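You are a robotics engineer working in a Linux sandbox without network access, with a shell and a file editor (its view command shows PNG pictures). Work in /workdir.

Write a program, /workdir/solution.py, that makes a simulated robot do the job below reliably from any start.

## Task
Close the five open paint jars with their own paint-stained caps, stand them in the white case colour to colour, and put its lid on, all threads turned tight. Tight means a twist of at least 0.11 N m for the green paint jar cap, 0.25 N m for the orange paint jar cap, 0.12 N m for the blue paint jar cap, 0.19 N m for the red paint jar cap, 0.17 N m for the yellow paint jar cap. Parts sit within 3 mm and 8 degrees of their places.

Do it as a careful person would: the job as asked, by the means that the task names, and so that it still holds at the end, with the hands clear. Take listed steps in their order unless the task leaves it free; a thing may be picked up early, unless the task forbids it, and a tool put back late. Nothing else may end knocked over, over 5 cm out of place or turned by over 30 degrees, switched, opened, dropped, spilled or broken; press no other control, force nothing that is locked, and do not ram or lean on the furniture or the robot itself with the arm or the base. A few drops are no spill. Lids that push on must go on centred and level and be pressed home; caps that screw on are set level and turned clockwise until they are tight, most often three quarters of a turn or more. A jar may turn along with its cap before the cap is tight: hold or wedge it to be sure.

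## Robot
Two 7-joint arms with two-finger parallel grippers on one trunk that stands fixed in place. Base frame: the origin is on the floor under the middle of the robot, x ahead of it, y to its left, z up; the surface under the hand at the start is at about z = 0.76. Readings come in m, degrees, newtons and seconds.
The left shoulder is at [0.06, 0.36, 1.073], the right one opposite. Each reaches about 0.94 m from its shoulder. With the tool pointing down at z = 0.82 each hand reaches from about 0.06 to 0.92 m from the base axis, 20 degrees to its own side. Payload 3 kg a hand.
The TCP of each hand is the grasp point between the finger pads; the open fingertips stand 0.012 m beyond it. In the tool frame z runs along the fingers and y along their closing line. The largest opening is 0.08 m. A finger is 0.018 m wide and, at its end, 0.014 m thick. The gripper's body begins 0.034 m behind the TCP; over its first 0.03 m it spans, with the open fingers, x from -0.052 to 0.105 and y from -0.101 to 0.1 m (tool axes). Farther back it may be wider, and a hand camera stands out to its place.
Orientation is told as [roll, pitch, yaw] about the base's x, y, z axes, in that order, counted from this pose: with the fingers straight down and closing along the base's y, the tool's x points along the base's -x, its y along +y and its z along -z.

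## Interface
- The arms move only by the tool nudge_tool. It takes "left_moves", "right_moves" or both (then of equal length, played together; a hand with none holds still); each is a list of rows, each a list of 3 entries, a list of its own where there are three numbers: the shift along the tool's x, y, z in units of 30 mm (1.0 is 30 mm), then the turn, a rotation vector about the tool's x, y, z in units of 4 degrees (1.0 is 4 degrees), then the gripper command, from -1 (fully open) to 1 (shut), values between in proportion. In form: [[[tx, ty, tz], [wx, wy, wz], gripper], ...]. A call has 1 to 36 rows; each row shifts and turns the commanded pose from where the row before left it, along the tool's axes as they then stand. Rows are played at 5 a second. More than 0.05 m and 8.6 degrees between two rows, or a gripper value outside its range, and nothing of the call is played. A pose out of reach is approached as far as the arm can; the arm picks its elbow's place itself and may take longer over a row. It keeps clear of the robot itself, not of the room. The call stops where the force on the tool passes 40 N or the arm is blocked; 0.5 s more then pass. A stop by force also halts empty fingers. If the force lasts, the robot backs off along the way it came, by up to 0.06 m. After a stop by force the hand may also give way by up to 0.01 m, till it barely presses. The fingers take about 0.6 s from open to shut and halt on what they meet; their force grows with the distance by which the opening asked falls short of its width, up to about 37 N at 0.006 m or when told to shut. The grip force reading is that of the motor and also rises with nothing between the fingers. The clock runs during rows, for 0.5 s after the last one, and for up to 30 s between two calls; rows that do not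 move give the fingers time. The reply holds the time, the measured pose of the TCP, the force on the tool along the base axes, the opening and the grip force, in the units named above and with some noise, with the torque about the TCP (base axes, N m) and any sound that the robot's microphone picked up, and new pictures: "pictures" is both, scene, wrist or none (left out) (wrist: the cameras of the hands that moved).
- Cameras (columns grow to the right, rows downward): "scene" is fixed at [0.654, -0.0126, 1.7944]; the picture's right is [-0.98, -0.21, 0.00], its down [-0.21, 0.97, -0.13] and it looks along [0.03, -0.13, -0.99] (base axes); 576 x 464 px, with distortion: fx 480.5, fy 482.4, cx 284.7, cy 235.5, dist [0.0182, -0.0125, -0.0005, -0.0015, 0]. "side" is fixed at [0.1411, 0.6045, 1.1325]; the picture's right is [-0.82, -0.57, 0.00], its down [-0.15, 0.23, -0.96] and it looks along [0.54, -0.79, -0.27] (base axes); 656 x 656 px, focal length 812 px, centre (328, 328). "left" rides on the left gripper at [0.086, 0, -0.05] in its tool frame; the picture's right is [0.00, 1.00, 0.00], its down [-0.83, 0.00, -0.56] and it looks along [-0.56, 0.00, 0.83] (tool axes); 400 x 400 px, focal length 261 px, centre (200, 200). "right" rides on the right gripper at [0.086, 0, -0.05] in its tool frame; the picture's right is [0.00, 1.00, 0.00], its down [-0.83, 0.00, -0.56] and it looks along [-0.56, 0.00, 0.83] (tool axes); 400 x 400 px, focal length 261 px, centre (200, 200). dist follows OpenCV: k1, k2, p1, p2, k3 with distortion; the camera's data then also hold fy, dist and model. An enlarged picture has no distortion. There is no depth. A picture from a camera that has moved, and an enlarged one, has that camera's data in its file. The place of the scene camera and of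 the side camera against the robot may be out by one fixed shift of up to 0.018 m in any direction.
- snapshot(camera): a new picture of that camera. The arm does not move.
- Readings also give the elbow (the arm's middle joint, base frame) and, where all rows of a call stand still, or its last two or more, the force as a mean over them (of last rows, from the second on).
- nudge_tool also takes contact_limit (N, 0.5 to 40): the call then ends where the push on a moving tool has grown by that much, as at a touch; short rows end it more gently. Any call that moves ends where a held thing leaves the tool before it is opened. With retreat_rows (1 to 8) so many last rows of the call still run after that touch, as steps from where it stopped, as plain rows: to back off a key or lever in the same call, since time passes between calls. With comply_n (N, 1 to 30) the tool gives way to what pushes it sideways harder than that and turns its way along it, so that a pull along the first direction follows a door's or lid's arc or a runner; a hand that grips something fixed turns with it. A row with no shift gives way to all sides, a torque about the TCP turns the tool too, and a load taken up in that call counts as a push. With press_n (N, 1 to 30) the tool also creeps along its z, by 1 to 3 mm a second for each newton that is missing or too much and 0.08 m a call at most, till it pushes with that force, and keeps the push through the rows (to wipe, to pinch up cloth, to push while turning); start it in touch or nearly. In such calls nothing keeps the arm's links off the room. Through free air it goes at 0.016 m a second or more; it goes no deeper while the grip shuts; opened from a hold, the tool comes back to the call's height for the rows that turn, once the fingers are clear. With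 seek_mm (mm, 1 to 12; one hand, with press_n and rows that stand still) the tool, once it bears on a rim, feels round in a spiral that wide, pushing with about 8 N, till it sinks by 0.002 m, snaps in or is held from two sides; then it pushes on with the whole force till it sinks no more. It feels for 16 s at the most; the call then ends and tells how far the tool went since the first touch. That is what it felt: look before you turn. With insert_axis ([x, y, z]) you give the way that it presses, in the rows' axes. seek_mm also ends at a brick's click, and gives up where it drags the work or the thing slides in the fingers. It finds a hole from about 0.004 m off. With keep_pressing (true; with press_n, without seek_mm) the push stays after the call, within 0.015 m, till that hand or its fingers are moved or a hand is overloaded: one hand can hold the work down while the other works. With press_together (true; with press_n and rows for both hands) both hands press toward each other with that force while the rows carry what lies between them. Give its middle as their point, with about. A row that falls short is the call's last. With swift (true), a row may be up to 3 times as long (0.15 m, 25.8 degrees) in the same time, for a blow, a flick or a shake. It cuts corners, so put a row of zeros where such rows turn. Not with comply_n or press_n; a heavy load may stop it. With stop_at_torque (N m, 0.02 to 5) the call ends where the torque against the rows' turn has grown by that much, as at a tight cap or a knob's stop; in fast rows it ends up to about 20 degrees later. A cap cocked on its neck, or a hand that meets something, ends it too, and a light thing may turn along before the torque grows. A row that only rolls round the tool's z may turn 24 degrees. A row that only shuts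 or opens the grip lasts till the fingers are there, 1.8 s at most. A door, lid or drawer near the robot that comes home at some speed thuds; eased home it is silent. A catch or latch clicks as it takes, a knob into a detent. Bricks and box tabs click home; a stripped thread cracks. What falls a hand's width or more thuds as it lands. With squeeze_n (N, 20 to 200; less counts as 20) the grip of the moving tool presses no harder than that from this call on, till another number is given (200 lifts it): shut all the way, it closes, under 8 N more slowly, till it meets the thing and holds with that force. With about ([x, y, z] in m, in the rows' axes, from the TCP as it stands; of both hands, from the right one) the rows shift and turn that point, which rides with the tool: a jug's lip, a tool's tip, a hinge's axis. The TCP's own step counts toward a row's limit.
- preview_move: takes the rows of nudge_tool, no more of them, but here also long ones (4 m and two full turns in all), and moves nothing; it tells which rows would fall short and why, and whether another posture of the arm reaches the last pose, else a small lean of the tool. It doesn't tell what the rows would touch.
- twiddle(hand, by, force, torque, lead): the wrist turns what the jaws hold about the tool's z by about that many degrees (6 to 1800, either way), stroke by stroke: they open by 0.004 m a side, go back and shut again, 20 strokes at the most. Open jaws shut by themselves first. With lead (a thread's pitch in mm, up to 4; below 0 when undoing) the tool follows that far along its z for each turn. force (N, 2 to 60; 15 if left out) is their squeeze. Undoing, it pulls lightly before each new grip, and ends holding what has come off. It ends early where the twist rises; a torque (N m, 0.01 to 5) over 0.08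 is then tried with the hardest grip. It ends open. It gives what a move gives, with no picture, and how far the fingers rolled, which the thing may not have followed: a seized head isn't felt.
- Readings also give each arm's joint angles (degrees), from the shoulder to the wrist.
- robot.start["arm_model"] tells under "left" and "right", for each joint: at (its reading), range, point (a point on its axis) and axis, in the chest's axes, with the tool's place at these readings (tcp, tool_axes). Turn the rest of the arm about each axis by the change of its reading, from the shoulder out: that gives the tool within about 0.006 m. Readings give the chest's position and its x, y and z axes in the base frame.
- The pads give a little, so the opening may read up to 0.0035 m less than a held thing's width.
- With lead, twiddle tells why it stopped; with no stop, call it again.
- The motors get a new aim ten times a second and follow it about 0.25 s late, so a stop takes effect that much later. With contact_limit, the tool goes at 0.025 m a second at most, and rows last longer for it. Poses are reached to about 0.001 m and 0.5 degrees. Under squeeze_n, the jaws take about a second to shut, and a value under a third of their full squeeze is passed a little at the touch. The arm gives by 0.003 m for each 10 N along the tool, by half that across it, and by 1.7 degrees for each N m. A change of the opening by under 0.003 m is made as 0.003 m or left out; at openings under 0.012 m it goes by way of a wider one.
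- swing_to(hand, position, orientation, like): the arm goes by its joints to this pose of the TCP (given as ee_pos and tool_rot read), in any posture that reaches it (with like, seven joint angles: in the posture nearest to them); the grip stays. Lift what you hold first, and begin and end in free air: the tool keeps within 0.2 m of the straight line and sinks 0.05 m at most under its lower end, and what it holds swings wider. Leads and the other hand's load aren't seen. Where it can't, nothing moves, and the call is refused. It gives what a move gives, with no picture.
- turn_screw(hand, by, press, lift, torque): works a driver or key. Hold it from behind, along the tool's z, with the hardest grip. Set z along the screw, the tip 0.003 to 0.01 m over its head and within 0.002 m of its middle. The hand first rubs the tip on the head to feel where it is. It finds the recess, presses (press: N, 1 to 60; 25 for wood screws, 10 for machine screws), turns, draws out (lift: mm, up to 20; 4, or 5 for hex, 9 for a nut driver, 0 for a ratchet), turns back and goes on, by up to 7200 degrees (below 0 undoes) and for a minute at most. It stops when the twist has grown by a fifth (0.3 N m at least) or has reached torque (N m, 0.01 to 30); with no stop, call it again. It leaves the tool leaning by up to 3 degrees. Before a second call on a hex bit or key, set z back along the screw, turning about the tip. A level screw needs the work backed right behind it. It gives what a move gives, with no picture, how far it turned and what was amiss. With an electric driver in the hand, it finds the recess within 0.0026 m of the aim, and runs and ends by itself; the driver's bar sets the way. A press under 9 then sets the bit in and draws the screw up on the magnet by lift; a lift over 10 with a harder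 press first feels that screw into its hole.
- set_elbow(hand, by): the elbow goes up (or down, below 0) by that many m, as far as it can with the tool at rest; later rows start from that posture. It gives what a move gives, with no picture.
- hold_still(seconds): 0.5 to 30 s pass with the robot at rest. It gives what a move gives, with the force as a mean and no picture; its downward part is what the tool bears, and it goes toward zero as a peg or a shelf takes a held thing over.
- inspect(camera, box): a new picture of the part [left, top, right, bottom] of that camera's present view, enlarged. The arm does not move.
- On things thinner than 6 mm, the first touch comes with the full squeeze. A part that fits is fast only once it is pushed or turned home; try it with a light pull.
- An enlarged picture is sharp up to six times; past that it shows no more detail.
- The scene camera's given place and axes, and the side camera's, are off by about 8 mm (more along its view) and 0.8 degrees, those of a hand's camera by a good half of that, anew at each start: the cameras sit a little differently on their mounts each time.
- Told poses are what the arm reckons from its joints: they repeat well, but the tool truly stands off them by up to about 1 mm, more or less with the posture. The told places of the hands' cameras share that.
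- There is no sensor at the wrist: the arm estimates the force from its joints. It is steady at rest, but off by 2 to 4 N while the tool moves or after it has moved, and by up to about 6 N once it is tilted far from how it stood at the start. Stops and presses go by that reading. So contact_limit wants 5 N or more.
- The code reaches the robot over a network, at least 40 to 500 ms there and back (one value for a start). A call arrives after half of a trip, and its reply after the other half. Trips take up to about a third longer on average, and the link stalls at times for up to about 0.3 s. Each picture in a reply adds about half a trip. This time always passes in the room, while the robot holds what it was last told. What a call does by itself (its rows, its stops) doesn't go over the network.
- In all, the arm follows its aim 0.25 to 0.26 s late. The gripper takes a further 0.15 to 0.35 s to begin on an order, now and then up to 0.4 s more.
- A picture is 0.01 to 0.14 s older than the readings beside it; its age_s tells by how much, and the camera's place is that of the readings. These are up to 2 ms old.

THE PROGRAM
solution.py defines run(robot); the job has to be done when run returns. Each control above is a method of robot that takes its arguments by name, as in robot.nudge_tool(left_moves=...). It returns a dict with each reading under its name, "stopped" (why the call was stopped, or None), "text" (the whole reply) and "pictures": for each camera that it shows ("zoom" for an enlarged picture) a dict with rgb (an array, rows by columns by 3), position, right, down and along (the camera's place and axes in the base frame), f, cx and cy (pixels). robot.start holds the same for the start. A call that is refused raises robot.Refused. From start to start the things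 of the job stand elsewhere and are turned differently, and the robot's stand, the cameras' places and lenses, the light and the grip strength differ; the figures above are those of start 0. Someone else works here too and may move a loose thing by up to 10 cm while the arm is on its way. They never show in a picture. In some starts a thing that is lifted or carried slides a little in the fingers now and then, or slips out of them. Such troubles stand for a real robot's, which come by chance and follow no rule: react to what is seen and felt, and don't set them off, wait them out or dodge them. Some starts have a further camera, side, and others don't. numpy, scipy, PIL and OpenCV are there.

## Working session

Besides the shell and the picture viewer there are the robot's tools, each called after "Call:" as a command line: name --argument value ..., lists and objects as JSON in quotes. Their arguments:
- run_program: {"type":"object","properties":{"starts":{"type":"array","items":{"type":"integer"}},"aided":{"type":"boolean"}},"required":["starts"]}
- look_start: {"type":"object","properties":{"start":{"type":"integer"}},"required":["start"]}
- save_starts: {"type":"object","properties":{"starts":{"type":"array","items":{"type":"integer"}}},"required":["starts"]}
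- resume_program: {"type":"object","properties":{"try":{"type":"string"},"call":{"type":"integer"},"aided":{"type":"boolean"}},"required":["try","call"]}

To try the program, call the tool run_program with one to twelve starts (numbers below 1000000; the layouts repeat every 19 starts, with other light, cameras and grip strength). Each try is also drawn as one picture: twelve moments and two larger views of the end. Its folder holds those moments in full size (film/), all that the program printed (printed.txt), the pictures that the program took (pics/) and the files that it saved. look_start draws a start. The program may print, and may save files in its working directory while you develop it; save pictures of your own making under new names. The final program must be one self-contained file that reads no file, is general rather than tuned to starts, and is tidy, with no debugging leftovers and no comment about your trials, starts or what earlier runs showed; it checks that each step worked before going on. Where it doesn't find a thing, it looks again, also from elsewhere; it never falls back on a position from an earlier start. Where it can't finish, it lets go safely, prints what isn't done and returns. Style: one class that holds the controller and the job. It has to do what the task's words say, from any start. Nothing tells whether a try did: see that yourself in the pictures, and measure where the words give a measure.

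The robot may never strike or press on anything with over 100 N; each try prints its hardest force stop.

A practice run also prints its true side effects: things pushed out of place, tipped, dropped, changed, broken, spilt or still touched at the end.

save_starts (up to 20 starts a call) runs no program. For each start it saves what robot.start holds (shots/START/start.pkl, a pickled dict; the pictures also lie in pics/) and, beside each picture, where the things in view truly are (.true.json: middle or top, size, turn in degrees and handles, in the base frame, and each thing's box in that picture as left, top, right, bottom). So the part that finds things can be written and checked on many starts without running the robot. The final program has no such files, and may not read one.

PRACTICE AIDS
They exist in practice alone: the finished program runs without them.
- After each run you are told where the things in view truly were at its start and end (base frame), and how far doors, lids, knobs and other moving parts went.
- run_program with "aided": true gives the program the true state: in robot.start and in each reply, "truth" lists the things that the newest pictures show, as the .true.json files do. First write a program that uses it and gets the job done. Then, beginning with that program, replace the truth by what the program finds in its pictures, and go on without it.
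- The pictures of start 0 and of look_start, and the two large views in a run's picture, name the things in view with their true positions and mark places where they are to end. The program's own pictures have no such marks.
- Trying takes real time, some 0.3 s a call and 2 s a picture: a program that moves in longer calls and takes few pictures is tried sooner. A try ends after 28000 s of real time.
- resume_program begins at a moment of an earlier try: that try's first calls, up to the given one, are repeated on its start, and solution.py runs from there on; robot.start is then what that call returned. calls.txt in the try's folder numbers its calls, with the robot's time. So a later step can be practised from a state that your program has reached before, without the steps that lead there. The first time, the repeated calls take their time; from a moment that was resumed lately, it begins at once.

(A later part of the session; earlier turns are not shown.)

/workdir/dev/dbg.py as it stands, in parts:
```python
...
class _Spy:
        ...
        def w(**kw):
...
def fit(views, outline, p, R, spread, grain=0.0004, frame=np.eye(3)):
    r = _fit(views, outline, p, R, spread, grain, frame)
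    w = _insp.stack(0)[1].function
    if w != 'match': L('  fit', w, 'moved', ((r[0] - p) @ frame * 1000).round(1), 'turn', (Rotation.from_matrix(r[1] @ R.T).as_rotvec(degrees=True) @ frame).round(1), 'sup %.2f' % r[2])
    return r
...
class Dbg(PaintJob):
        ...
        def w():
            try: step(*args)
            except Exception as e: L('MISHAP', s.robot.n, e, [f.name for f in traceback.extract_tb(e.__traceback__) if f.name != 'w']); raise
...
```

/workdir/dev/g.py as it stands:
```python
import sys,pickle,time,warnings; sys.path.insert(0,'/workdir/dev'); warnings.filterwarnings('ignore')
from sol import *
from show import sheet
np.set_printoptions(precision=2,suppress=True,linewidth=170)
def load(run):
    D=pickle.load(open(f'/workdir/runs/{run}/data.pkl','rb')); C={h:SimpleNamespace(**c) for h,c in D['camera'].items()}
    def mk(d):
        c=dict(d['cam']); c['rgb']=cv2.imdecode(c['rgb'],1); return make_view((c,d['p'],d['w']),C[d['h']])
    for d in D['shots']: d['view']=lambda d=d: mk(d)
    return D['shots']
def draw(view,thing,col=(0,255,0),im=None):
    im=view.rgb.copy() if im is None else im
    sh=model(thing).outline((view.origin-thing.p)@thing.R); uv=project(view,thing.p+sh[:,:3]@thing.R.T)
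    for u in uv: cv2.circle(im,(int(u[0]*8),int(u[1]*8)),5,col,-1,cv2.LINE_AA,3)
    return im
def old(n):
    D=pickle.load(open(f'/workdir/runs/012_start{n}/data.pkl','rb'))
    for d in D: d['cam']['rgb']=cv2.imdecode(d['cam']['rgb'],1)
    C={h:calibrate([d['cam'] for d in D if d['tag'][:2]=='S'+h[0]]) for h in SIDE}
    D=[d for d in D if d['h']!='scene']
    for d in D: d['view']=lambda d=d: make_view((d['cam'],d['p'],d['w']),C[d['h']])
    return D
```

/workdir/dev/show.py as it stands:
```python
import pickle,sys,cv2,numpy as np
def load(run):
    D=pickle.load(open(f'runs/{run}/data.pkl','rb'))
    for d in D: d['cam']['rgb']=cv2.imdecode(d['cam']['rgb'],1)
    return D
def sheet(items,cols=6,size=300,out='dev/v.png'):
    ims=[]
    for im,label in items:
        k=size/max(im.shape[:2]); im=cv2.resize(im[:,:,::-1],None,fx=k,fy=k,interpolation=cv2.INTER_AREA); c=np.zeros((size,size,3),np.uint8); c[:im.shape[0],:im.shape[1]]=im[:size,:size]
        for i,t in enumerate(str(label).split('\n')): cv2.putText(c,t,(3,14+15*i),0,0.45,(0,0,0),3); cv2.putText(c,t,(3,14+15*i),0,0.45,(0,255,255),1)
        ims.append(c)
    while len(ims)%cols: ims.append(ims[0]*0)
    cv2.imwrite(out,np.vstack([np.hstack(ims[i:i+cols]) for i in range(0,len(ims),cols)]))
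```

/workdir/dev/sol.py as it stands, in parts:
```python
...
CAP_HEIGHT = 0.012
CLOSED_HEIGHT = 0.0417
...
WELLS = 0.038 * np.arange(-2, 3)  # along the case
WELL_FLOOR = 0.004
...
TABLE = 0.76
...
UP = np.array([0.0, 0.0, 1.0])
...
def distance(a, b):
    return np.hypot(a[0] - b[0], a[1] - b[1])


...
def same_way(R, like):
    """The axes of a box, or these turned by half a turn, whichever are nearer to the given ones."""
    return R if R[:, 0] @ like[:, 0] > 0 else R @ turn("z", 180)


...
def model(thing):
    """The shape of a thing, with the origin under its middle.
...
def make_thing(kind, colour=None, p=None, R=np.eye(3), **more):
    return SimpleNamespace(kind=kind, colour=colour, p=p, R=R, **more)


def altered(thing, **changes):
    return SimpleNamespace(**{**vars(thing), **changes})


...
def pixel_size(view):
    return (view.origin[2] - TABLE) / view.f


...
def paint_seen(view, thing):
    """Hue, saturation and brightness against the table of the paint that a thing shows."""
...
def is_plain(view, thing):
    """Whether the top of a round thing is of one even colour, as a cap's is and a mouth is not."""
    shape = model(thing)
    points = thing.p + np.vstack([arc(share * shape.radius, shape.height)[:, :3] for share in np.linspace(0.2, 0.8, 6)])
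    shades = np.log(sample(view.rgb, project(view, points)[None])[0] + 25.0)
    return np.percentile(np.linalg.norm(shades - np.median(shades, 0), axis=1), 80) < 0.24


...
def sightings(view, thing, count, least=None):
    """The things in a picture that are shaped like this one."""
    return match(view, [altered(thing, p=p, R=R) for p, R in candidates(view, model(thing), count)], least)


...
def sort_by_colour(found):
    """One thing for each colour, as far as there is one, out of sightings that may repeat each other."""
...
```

View /workdir/dev/v.png

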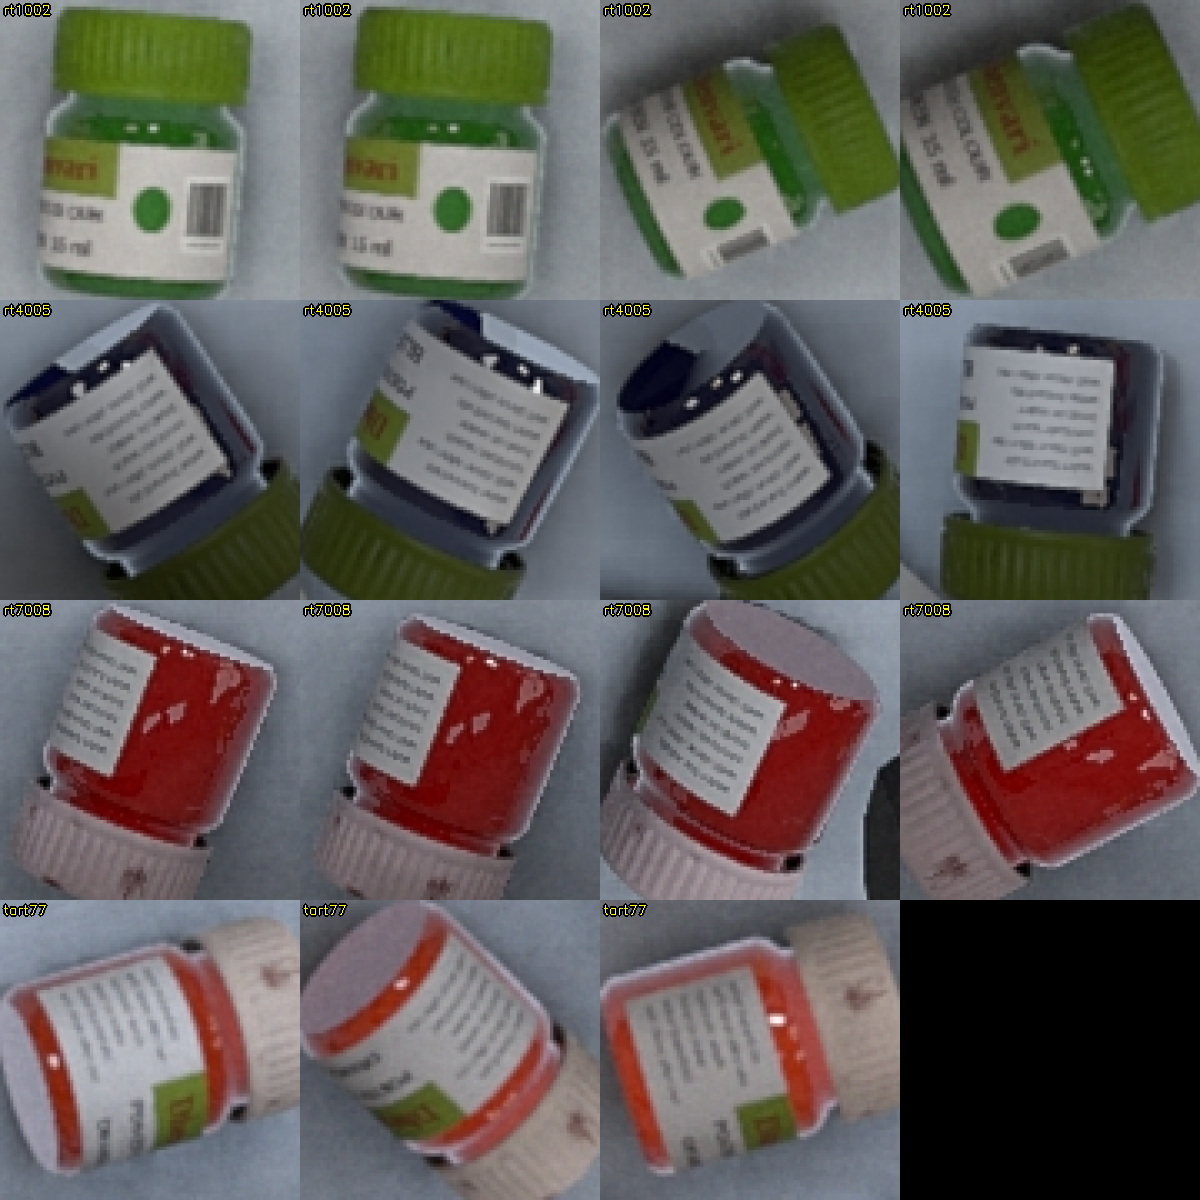

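```bash
cd /workdir/runs && grep -n "MISHAP\|STOP\|REFUSED\|SOUND" 024_start*/log.txt | cut -c1-230
```

```text
024_start1002/log.txt:222: 913.2 STOP 498 travel<hover<stow<stow_jars stopped in row 4 (right hand): the held thing left the tool; the commanded pose is now the measured one
024_start1002/log.txt:223: 914.7 MISHAP 498 the right hand was stopped: stopped in row 4 (right hand): the held thing left the tool; the commanded pose is now the measured one ['stow', 'hover', 'travel', 'arrive']
024_start1002/log.txt:241:1023.9 MISHAP 602 the green closed jar is not to be seen ['refind', 'search']
024_start1002/log.txt:245:1035.0 MISHAP 608 the green closed jar is not where it was ['stow', 'take', 'hover']
024_start1002/log.txt:261:1125.2 MISHAP 697 the green closed jar is not to be seen ['refind', 'search']
024_start1002/log.txt:265:1136.0 MISHAP 703 the green closed jar is not where it was ['stow', 'take', 'hover']
024_start1002/log.txt:281:1231.1 MISHAP 800 the green closed jar is not to be seen ['refind', 'search']
024_start1002/log.txt:285:1240.8 MISHAP 805 the green closed jar is not where it was ['stow', 'take', 'hover']
024_start1002/log.txt:301:1335.1 MISHAP 895 the green closed jar is not to be seen ['refind', 'search']
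024_start1002/log.txt:305:1345.0 MISHAP 900 the green closed jar is not where it was ['stow', 'take', 'hover']
024_start1002/log.txt:321:1435.3 MISHAP 990 the green closed jar is not to be seen ['refind', 'search']
024_start1002/log.txt:325:1446.8 MISHAP 996 the green closed jar is not where it was ['stow', 'take', 'hover']
024_start1002/log.txt:341:1541.5 MISHAP 1087 the green closed jar is not to be seen ['refind', 'search']
024_start1002/log.txt:345:1552.3 MISHAP 1093 the green closed jar is not where it was ['stow', 'take', 'hover']
024_start1002/log.txt:364:1661.7 MISHAP 1193 the green closed jar is not where it was ['stow', 'take', 'hover']
024_start2003/log.txt:34: 116.8 REFUSED swing_to try_swing<swing<swing_upright<turn_over<close_jar<close_jars it found no way there; nothing moved
024_start2003/log.txt:116: 432.5 REFUSED swing_to try_swing<swing<swing_upright<turn_over<close_jar<close_jars it found no way there; nothing moved
024_start4005/log.txt:217: 966.3 STOP 524 travel<hover<stow<stow_jars stopped in row 4 (right hand): the held thing left the tool; the commanded pose is now the measured one
024_start4005/log.txt:218: 967.8 MISHAP 524 the right hand was stopped: stopped in row 4 (right hand): the held thing left the tool; the commanded pose is now the measured one ['stow', 'hover', 'travel', 'arrive']
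024_start4005/log.txt:263:1130.5 STOP 614 travel<hover<stow<stow_jars stopped in row 5 (right hand): the held thing left the tool; the commanded pose is now the measured one
024_start4005/log.txt:264:1132.1 MISHAP 614 the right hand was stopped: stopped in row 5 (right hand): the held thing left the tool; the commanded pose is now the measured one ['stow', 'hover', 'travel', 'arrive']
024_start4005/log.txt:282:1235.5 MISHAP 708 the blue closed jar is not to be seen ['refind', 'search']
024_start4005/log.txt:286:1246.7 MISHAP 714 the blue closed jar is not where it was ['stow', 'take', 'hover']
024_start4005/log.txt:302:1340.7 MISHAP 801 the blue closed jar is not to be seen ['refind', 'search']
024_start4005/log.txt:306:1352.2 MISHAP 807 the blue closed jar is not where it was ['stow', 'take', 'hover']
024_start4005/log.txt:326:1469.6 MISHAP 906 the blue closed jar is not where it was ['stow', 'make_room', 'take', 'hover']
024_start4005/log.txt:342:1557.3 MISHAP 993 the blue closed jar is not to be seen ['refind', 'search']
024_start4005/log.txt:347:1571.1 MISHAP 1000 the blue closed jar is not where it was ['stow', 'make_room', 'take', 'hover']
024_start4005/log.txt:363:1653.5 MISHAP 1083 the blue closed jar is not to be seen ['refind', 'search']
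024_start4005/log.txt:368:1666.5 MISHAP 1089 the blue closed jar is not where it was ['stow', 'make_room', 'take', 'hover']
024_start4005/log.txt:384:1750.5 MISHAP 1172 the blue closed jar is not to be seen ['refind', 'search']
024_start4005/log.txt:389:1764.5 MISHAP 1179 the blue closed jar is not where it was ['stow', 'make_room', 'take', 'hover']
024_start4005/log.txt:405:1849.6 MISHAP 1264 the blue closed jar is not to be seen ['refind', 'search']
024_start4005/log.txt:410:1864.6 MISHAP 1272 the blue closed jar is not where it was ['stow', 'make_room', 'take', 'hover']
024_start6007/log.txt:138: 576.1 REFUSED swing_to try_swing<swing<swing_upright<turn_over<close_jar<close_jars it found no way there; nothing moved
024_start7008/log.txt:206: 838.7 STOP 510 travel<hover<stow<stow_jars stopped in row 5 (right hand): the held thing left the tool; the commanded pose is now the measured one
024_start7008/log.txt:207: 840.3 MISHAP 510 the right hand was stopped: stopped in row 5 (right hand): the held thing left the tool; the commanded pose is now the measured one ['stow', 'hover', 'travel', 'arrive']
024_start7008/log.txt:225: 928.6 MISHAP 600 the red closed jar is not to be seen ['refind', 'search']
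024_start7008/log.txt:229: 937.3 MISHAP 605 the red closed jar is not where it was ['stow', 'take', 'hover']
024_start7008/log.txt:245:1018.4 MISHAP 693 the red closed jar is not to be seen ['refind', 'search']
024_start7008/log.txt:249:1027.2 MISHAP 698 the red closed jar is not where it was ['stow', 'take', 'hover']
024_start7008/log.txt:265:1105.7 MISHAP 784 the red closed jar is not to be seen ['refind', 'search']
024_start7008/log.txt:269:1116.0 MISHAP 791 the red closed jar is not where it was ['stow', 'take', 'hover']
024_start7008/log.txt:285:1195.2 MISHAP 880 the red closed jar is not to be seen ['refind', 'search']
024_start7008/log.txt:289:1204.7 MISHAP 886 the red closed jar is not where it was ['stow', 'take', 'hover']
024_start7008/log.txt:305:1279.7 MISHAP 973 the red closed jar is not to be seen ['refind', 'search']
024_start7008/log.txt:309:1289.7 MISHAP 980 the red closed jar is not where it was ['stow', 'take', 'hover']
024_start7008/log.txt:325:1363.6 MISHAP 1066 the red closed jar is not to be seen ['refind', 'search']
024_start7008/log.txt:328:1372.9 MISHAP 1072 the right hand did not reach its place ['stow', 'take', 'hover', 'aim', 'travel', 'arrive']
024_start7008/log.txt:344:1448.6 MISHAP 1160 the red closed jar is not to be seen ['refind', 'search']
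024_start7008/log.txt:347:1458.7 MISHAP 1166 the right hand did not reach its place ['stow', 'take', 'hover', 'aim', 'travel', 'arrive']
024_start7008/log.txt:363:1534.7 MISHAP 1255 the red closed jar is not to be seen ['refind', 'search']
024_start7008/log.txt:370:1548.1 MISHAP 1265 the orange closed jar has slid in the fingers ['stow', 'check_load', 'check_load']
024_start7008/log.txt:385:1604.4 MISHAP 1303 the orange jar does not stand in its well ['stow']
024_start7008/log.txt:389:1629.2 MISHAP 1316 the right hand did not reach its place ['stow', 'take', 'hover', 'travel', 'arrive']
024_start7008/log.txt:410:1699.1 MISHAP 1362 the green jar does not stand in its well ['stow']
024_start7008/log.txt:422:1765.3 MISHAP 1423 the right hand did not reach its place ['refind', 'search', 'overlook', 'aim', 'travel', 'arrive']
024_start7008/log.txt:429:1775.2 MISHAP 1432 the green closed jar has slid in the fingers ['stow', 'check_load', 'check_load']
```

```bash
cd /workdir/runs && sed -n 364,460p 024_start7008/log.txt | cut -c1-200; sed -n '1303,1304p;1314,1317p;1421,1424p' 024_start7008/calls.txt | cut -c1-400; grep -n "" 024_start4005/log.txt | sed -n '318,326p' | cut -c1-330;  grep -n "" 024_start1002/log.txt | sed -n '355,366p' | cut -c1-330
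```

```text
1534.7 STOW call 1255 orange closed jar [ 0.6174 -0.1207]
1540.9   measure orange closed jar [ 0.6184 -0.1199] [1.  0.8 0. ] 
1544.5   feel take<stow<stow_jars right short 0.6 [ 0.6185 -0.1194  0.8003] False
1546.1   clasp right 0.03 0.0293 31.9
1548.1   measure orange well [0.5146 0.0061] [0.  0.2 0. ] 
1548.1   fit measure_aloft moved [1.  0.  7.5] turn [ 0.3  1.2 -0. ] sup 0.77
1548.1 MISHAP 1265 the orange closed jar has slid in the fingers ['stow', 'check_load', 'check_load']
1552.3   feel set_down<clear_hands<s right short 14.0 [ 0.6191 -0.1198  0.808 ] True
1557.4 SEARCH call 1270  case [ 0.5053 -0.031 ] ['case']
1565.8 READ_CASE call 1275
1571.2 SEARCH call 1279 orange closed jar [ 0.6184 -0.1199] ['closed jar']
1574.9   scan right [ 0.6184 -0.1199] zooms 1 [('closed j', [0.619, -0.123], 0.69, None)]
1579.2 STOW call 1286 orange closed jar [ 0.6193 -0.1226]
1585.3   measure orange closed jar [ 0.6195 -0.1211] [0.3 1.5 0. ] 
1588.8   feel take<stow<stow_jars right short 1.2 [ 0.6205 -0.1213  0.8007] False
1590.3   clasp right 0.03 0.0289 32.1
1592.3   measure orange well [0.5145 0.0058] [0.4 0.4 0. ] 
1592.3   fit measure_aloft moved [ 0.1  0.2 -0. ] turn [ 0.2 -0.1 -0. ] sup 0.81
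1592.3   load [ 0.1  0.2 -0. ]
1597.0   feel lower<stow<stow_jars right short 6.9 [0.5148 0.006  0.8047] True
1599.1 READ_CASE call 1300
1604.4 MISHAP 1303 the orange jar does not stand in its well ['stow']
1608.8 SEARCH call 1304  case [ 0.505  -0.0311] ['case']
1618.5 READ_CASE call 1309
1623.4 STOW call 1313 yellow closed jar [0.6164 0.083 ]
1629.2 MISHAP 1316 the right hand did not reach its place ['stow', 'take', 'hover', 'travel', 'arrive']
1633.3 SEARCH call 1318 yellow closed jar [0.6164 0.083 ] ['closed jar']
1639.1   scan right [0.6164 0.083 ] zooms 1 [('closed j', [0.617, 0.081], 0.75, None)]
1644.8 STOW call 1327 yellow closed jar [0.6167 0.0811]
1650.7   measure yellow closed jar [0.6168 0.0821] [0.1 1.  0. ] 
1654.0   feel take<stow<stow_jars right short 0.2 [0.6168 0.082  0.8002] False
1655.7   clasp right 0.03 0.0293 32.0
1658.5   measure yellow well [ 0.5055 -0.0303] [0.3 1.1 0. ] 
1658.5   fit measure_aloft moved [0.5 0.3 0.2] turn [-0.  -1.4  0. ] sup 0.81
1658.5   load [0.9 0.2 0.1]
1663.9   feel lower<stow<stow_jars right short 6.9 [ 0.5059 -0.0294  0.8044] True
1666.0 READ_CASE call 1341
1671.2 STOW call 1344 green closed jar [0.617  0.1526]
1678.6   measure green closed jar [0.6167 0.1522] [-0.3 -0.4  0. ] 
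1682.2   feel take<stow<stow_jars right short 1.0 [0.6175 0.1521 0.7994] False
1683.9   clasp right 0.03 0.0293 32.0
1687.3   measure green well [ 0.4966 -0.0666] [0.2 0.9 0. ] 
1687.3   fit measure_aloft moved [-0.3  0.2  0.5] turn [ 0.3 -0.1 -0. ] sup 0.84
1687.3   load [0.3 0.2 0.1]
1691.8   feel lower<stow<stow_jars right short 6.8 [ 0.4973 -0.0663  0.8034] True
1693.8 READ_CASE call 1359
1699.1 MISHAP 1362 the green jar does not stand in its well ['stow']
1703.7 SEARCH call 1363  case [ 0.5055 -0.0302] ['case']
1713.2 READ_CASE call 1368
1718.0 SEARCH call 1372 green closed jar [ 0.4966 -0.0666] ['closed jar']
1720.9   scan right [ 0.4966 -0.0666] zooms 0 []
1724.4   scan right [ 0.4966 -0.0666] zooms 0 []
1728.0   scan right [ 0.47 -0.11] zooms 0 []
1735.1   scan left [0.47 0.17] zooms 0 []
1742.5   scan right [ 0.75 -0.11] zooms 0 []
1747.5   scan right [ 0.47 -0.39] zooms 0 []
1753.5   scan left [0.75 0.17] zooms 0 []
1760.6   scan right [ 0.75 -0.39] zooms 0 []
1765.3 MISHAP 1423 the right hand did not reach its place ['refind', 'search', 'overlook', 'aim', 'travel', 'arrive']
1765.3 STOW call 1423 green closed jar [ 0.4966 -0.0666]
1769.1   measure green closed jar [ 0.4977 -0.0613] [1.  5.3 0. ] 
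1772.9   feel take<stow<stow_jars right short 0.6 [ 0.498  -0.0618  0.7999] False
1774.2   clasp right 0.03 0.0293 32.0
1775.2   measure green well [ 0.4968 -0.0666] [0.3 0.5 0. ] 
1775.2   fit measure_aloft moved [ 4.5  0.2 -4. ] turn [-0.4  1.1 -0. ] sup 0.86
1775.2 MISHAP 1432 the green closed jar has slid in the fingers ['stow', 'check_load', 'check_load']
1779.1   feel set_down<clear_hands<s right short 5.7 [ 0.4977 -0.0607  0.7997] True
1785.1 SEARCH call 1438  case [ 0.5058 -0.0303] ['case']
1793.6 READ_CASE call 1443
1797.5 STOW call 1446 blue closed jar [ 0.6161 -0.0529]
1805.2   measure blue closed jar [ 0.6227 -0.055 ] [ 6.6 -2.1  0. ] 
1806.2   measure blue closed jar [ 0.6227 -0.0554] [ 0.  -0.4  0. ] 
1809.8   feel take<stow<stow_jars right short 1.5 [ 0.6236 -0.0542  0.8004] False
1811.4   clasp right 0.033 0.0316 31.5
1813.4   measure blue well [ 0.4877 -0.103 ] [1.3 0.9 0. ] 
1813.4   fit measure_aloft moved [-0.2  0.1  0.6] turn [-0.4  0.8 -0. ] sup 0.81
1813.4   load [0.4 0.1 0.2]
1818.0   feel lower<stow<stow_jars right short 6.8 [ 0.4884 -0.103   0.8043] True
1820.0 READ_CASE call 1462
1303 1604.5 s inspect
1304 1608.8 s nudge_tool
1314 1625.8 s nudge_tool
1315 1628.4 s nudge_tool
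1316 1629.2 s nudge_tool
1317 1632.5 s nudge_tool
1421 1760.9 s inspect
1422 1764.6 s nudge_tool
1423 1765.3 s nudge_tool
1424 1766.6 s nudge_tool
318:1433.2   scan right [ 0.85 -0.01] zooms 0 []
319:1439.6   scan right [ 0.85 -0.29] zooms 0 []
320:1448.9   scan left [0.57 0.27] zooms 0 []
321:1453.8   scan left [0.85 0.27] zooms 1 [('closed j', [0.748, 0.37], 0.46, None)]
322:1460.0 STOW call 900 blue closed jar [0.7477 0.37  ]
323:1460.0 MAKE_ROOM call 900 blue closed jar [0.7477 0.37  ]
324:1466.4   measure blue closed jar [0.7477 0.37  ] [0. 0. 0.] UNSEEN
325:1469.6   measure blue closed jar [0.7477 0.37  ] [0. 0. 0.] UNSEEN
326:1469.6 MISHAP 906 the blue closed jar is not where it was ['stow', 'make_room', 'take', 'hover']
355:1608.5   scan right [ 0.57 -0.01] zooms 0 []
356:1616.2   scan left [0.57 0.27] zooms 0 []
357:1625.1   scan right [ 0.85 -0.01] zooms 0 []
358:1632.8   scan left [0.85 0.27] zooms 0 []
359:1642.5   scan right [ 0.57 -0.29] zooms 0 []
360:1646.4   scan right [ 0.85 -0.29] zooms 1 [('closed j', [0.751, -0.385], 0.5, None)]
361:1654.0 STOW call 1188 green closed jar [ 0.7507 -0.3851]
362:1658.7   measure green closed jar [ 0.7507 -0.3851] [0. 0. 0.] UNSEEN
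363:1661.7   measure green closed jar [ 0.7507 -0.3851] [0. 0. 0.] UNSEEN
364:1661.7 MISHAP 1193 the green closed jar is not where it was ['stow', 'take', 'hover']
365:1666.1 SEARCH call 1195 green closed jar [ 0.7507 -0.3851] ['closed jar']
366:1671.4   scan right [ 0.7507 -0.3851] zooms 0 []
```

```bash
cd /workdir/dev && cat > l2.py <<'E'
from g import *
S=load('024_start7008')
ims=[(d['view']().rgb,f"{d['t']:.0f} {d['tag'][:20]}") for d in S if d['tag'].startswith('read_case')]
print(len(ims))
sheet(ims[-9:],3,400,'v.png')
E
python l2.py
```

```text
10
```

View /workdir/dev/v.png

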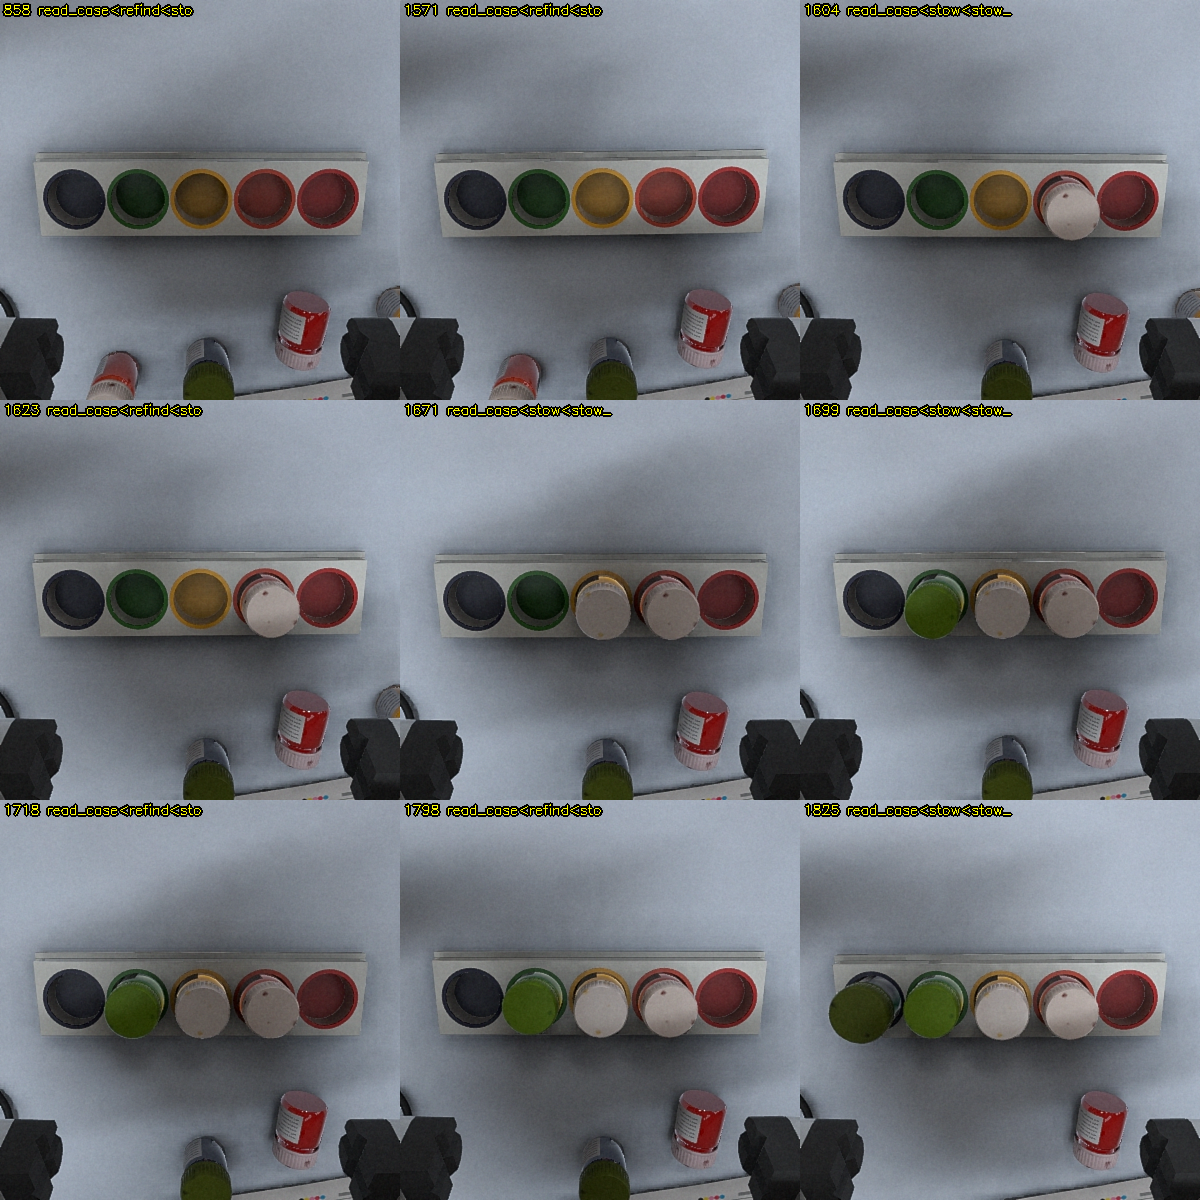

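```bash
cd /workdir/dev && cat > l3.py <<'E'
from g import *
S=load('024_start7008')
case=make_thing('case',p=np.array([0.5055,-0.0303,TABLE]),filled={})
ds=[d for d in S if d['tag'].startswith('read_case')]
v=ds[0]['view'](); f=sightings(v,case,2,0.45)[0]; case.p,case.R=f.p,f.R
wells=[make_thing("well", p=case.p + x * case.R[:, 0], x=x, support=1) for x in WELLS]
W={c:w.x for c,w in sort_by_colour([altered(w, paint=paint_seen(v, w)) for w in wells]).items()}
print(W)
for d in ds:
    v=d['view'](); f=sightings(v,case,2,0.45)[0]; case.p,case.R=f.p,same_way(f.R,case.R)
    out=[]
    for c in W:
        cap = case.p + W[c] * case.R[:, 0] + (WELL_FLOOR + CLOSED_HEIGHT - CAP_HEIGHT) * UP
        t=make_thing('cap',c,cap); sh=model(t)
        p,R,s=fit([v],sh.outline,cap,np.eye(3),[0.002,0.002,0,0,0,0],max(0.0004,1.3*pixel_size(v)))
        pl=is_plain(v,altered(t,p=p))
        out.append(f"{c[:3]} {((p-cap)@case.R*1000).round(1)[:2]} {s:.2f} {int(pl)}")
        if s>0.4 and pl and distance(p,cap)<0.003: case.filled[W[c]]=c
    print(round(d['t']),f"{f.support:.2f}",case.p[:2].round(4)*1000,*out,sep=' | ')
E
python l3.py; ls /workdir/runs/024_start7008 | head; grep -o '"right_joint angles": \[[^]]*\]' /workdir/runs/024_start7008/pics/*.json | tail -3
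```

```text
{'blue': np.float64(-0.076), 'green': np.float64(-0.038), 'yellow': np.float64(0.0), 'orange': np.float64(0.038), 'red': np.float64(0.076)}
826 | 0.92 | [507.3 -31.4] | blu [5.7 4.5] 0.53 0 | gre [4.5 6.5] 0.86 0 | yel [0.1 6.7] 0.92 0 | ora [-4.7  6.5] 0.86 1 | red [-8.2  5.1] 0.69 0
858 | 0.92 | [505.3 -31. ] | blu [5.9 4.7] 0.53 0 | gre [4.4 6.6] 0.88 0 | yel [-0.1  6.7] 0.90 1 | ora [-4.8  6.4] 0.86 1 | red [-7.9  5.1] 0.68 0
1571 | 0.92 | [504.8 -31.4] | blu [5.8 4.6] 0.49 0 | gre [4.5 6.4] 0.85 0 | yel [-0.3  6.7] 0.92 1 | ora [-4.8  6.4] 0.85 0 | red [-8.2  5.1] 0.68 0
1604 | 0.84 | [505.  -31.1] | blu [5.5 4.5] 0.52 0 | gre [4.1 6.6] 0.84 0 | yel [0.1 6.7] 0.93 0 | ora [ 0.1 -0.4] 0.70 0 | red [-7.1  6.2] 0.63 0
1623 | 0.84 | [505.2 -31.4] | blu [5.6 4.4] 0.51 0 | gre [4.3 6.4] 0.87 0 | yel [-0.1  6.5] 0.91 1 | ora [ 0.  -0.5] 0.75 1 | red [-7.2  6. ] 0.64 0
1671 | 0.78 | [505.8 -30.7] | blu [5.7 4.5] 0.52 0 | gre [4.5 6.5] 0.86 0 | yel [ 0.8 -0.7] 0.73 1 | ora [-0.3 -0.4] 0.71 1 | red [-7.3  6.2] 0.63 0
1699 | 0.72 | [505.5 -30.2] | blu [5.7 4.7] 0.50 0 | gre [1.5 0.6] 0.88 0 | yel [ 0.7 -0.4] 0.71 1 | ora [-0.4 -0.2] 0.73 1 | red [-7.7  5.9] 0.68 0
1718 | 0.72 | [505.8 -30.3] | blu [5.7 4.7] 0.50 0 | gre [1.4 0.8] 0.86 0 | yel [ 0.6 -0.3] 0.75 1 | ora [-0.3 -0.2] 0.70 1 | red [-7.7  5.9] 0.63 0
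1798 | 0.76 | [505.2 -30.3] | blu [5.6 4.5] 0.52 0 | gre [1.3 1.8] 0.81 1 | yel [ 0.7 -0.1] 0.77 1 | ora [-0.4 -0. ] 0.76 1 | red [-7.9  5.4] 0.66 0
1825 | 0.65 | [505.7 -29.8] | blu [ 0.4 -0.8] 0.71 1 | gre [1.1 1.7] 0.80 1 | yel [ 0.5 -0.3] 0.76 1 | ora [-0.5 -0. ] 0.76 0 | red [-7.7  6.4] 0.64 0
calls.txt
data.pkl
film
film.png
log.txt
pics
printed.txt
solution.py
```

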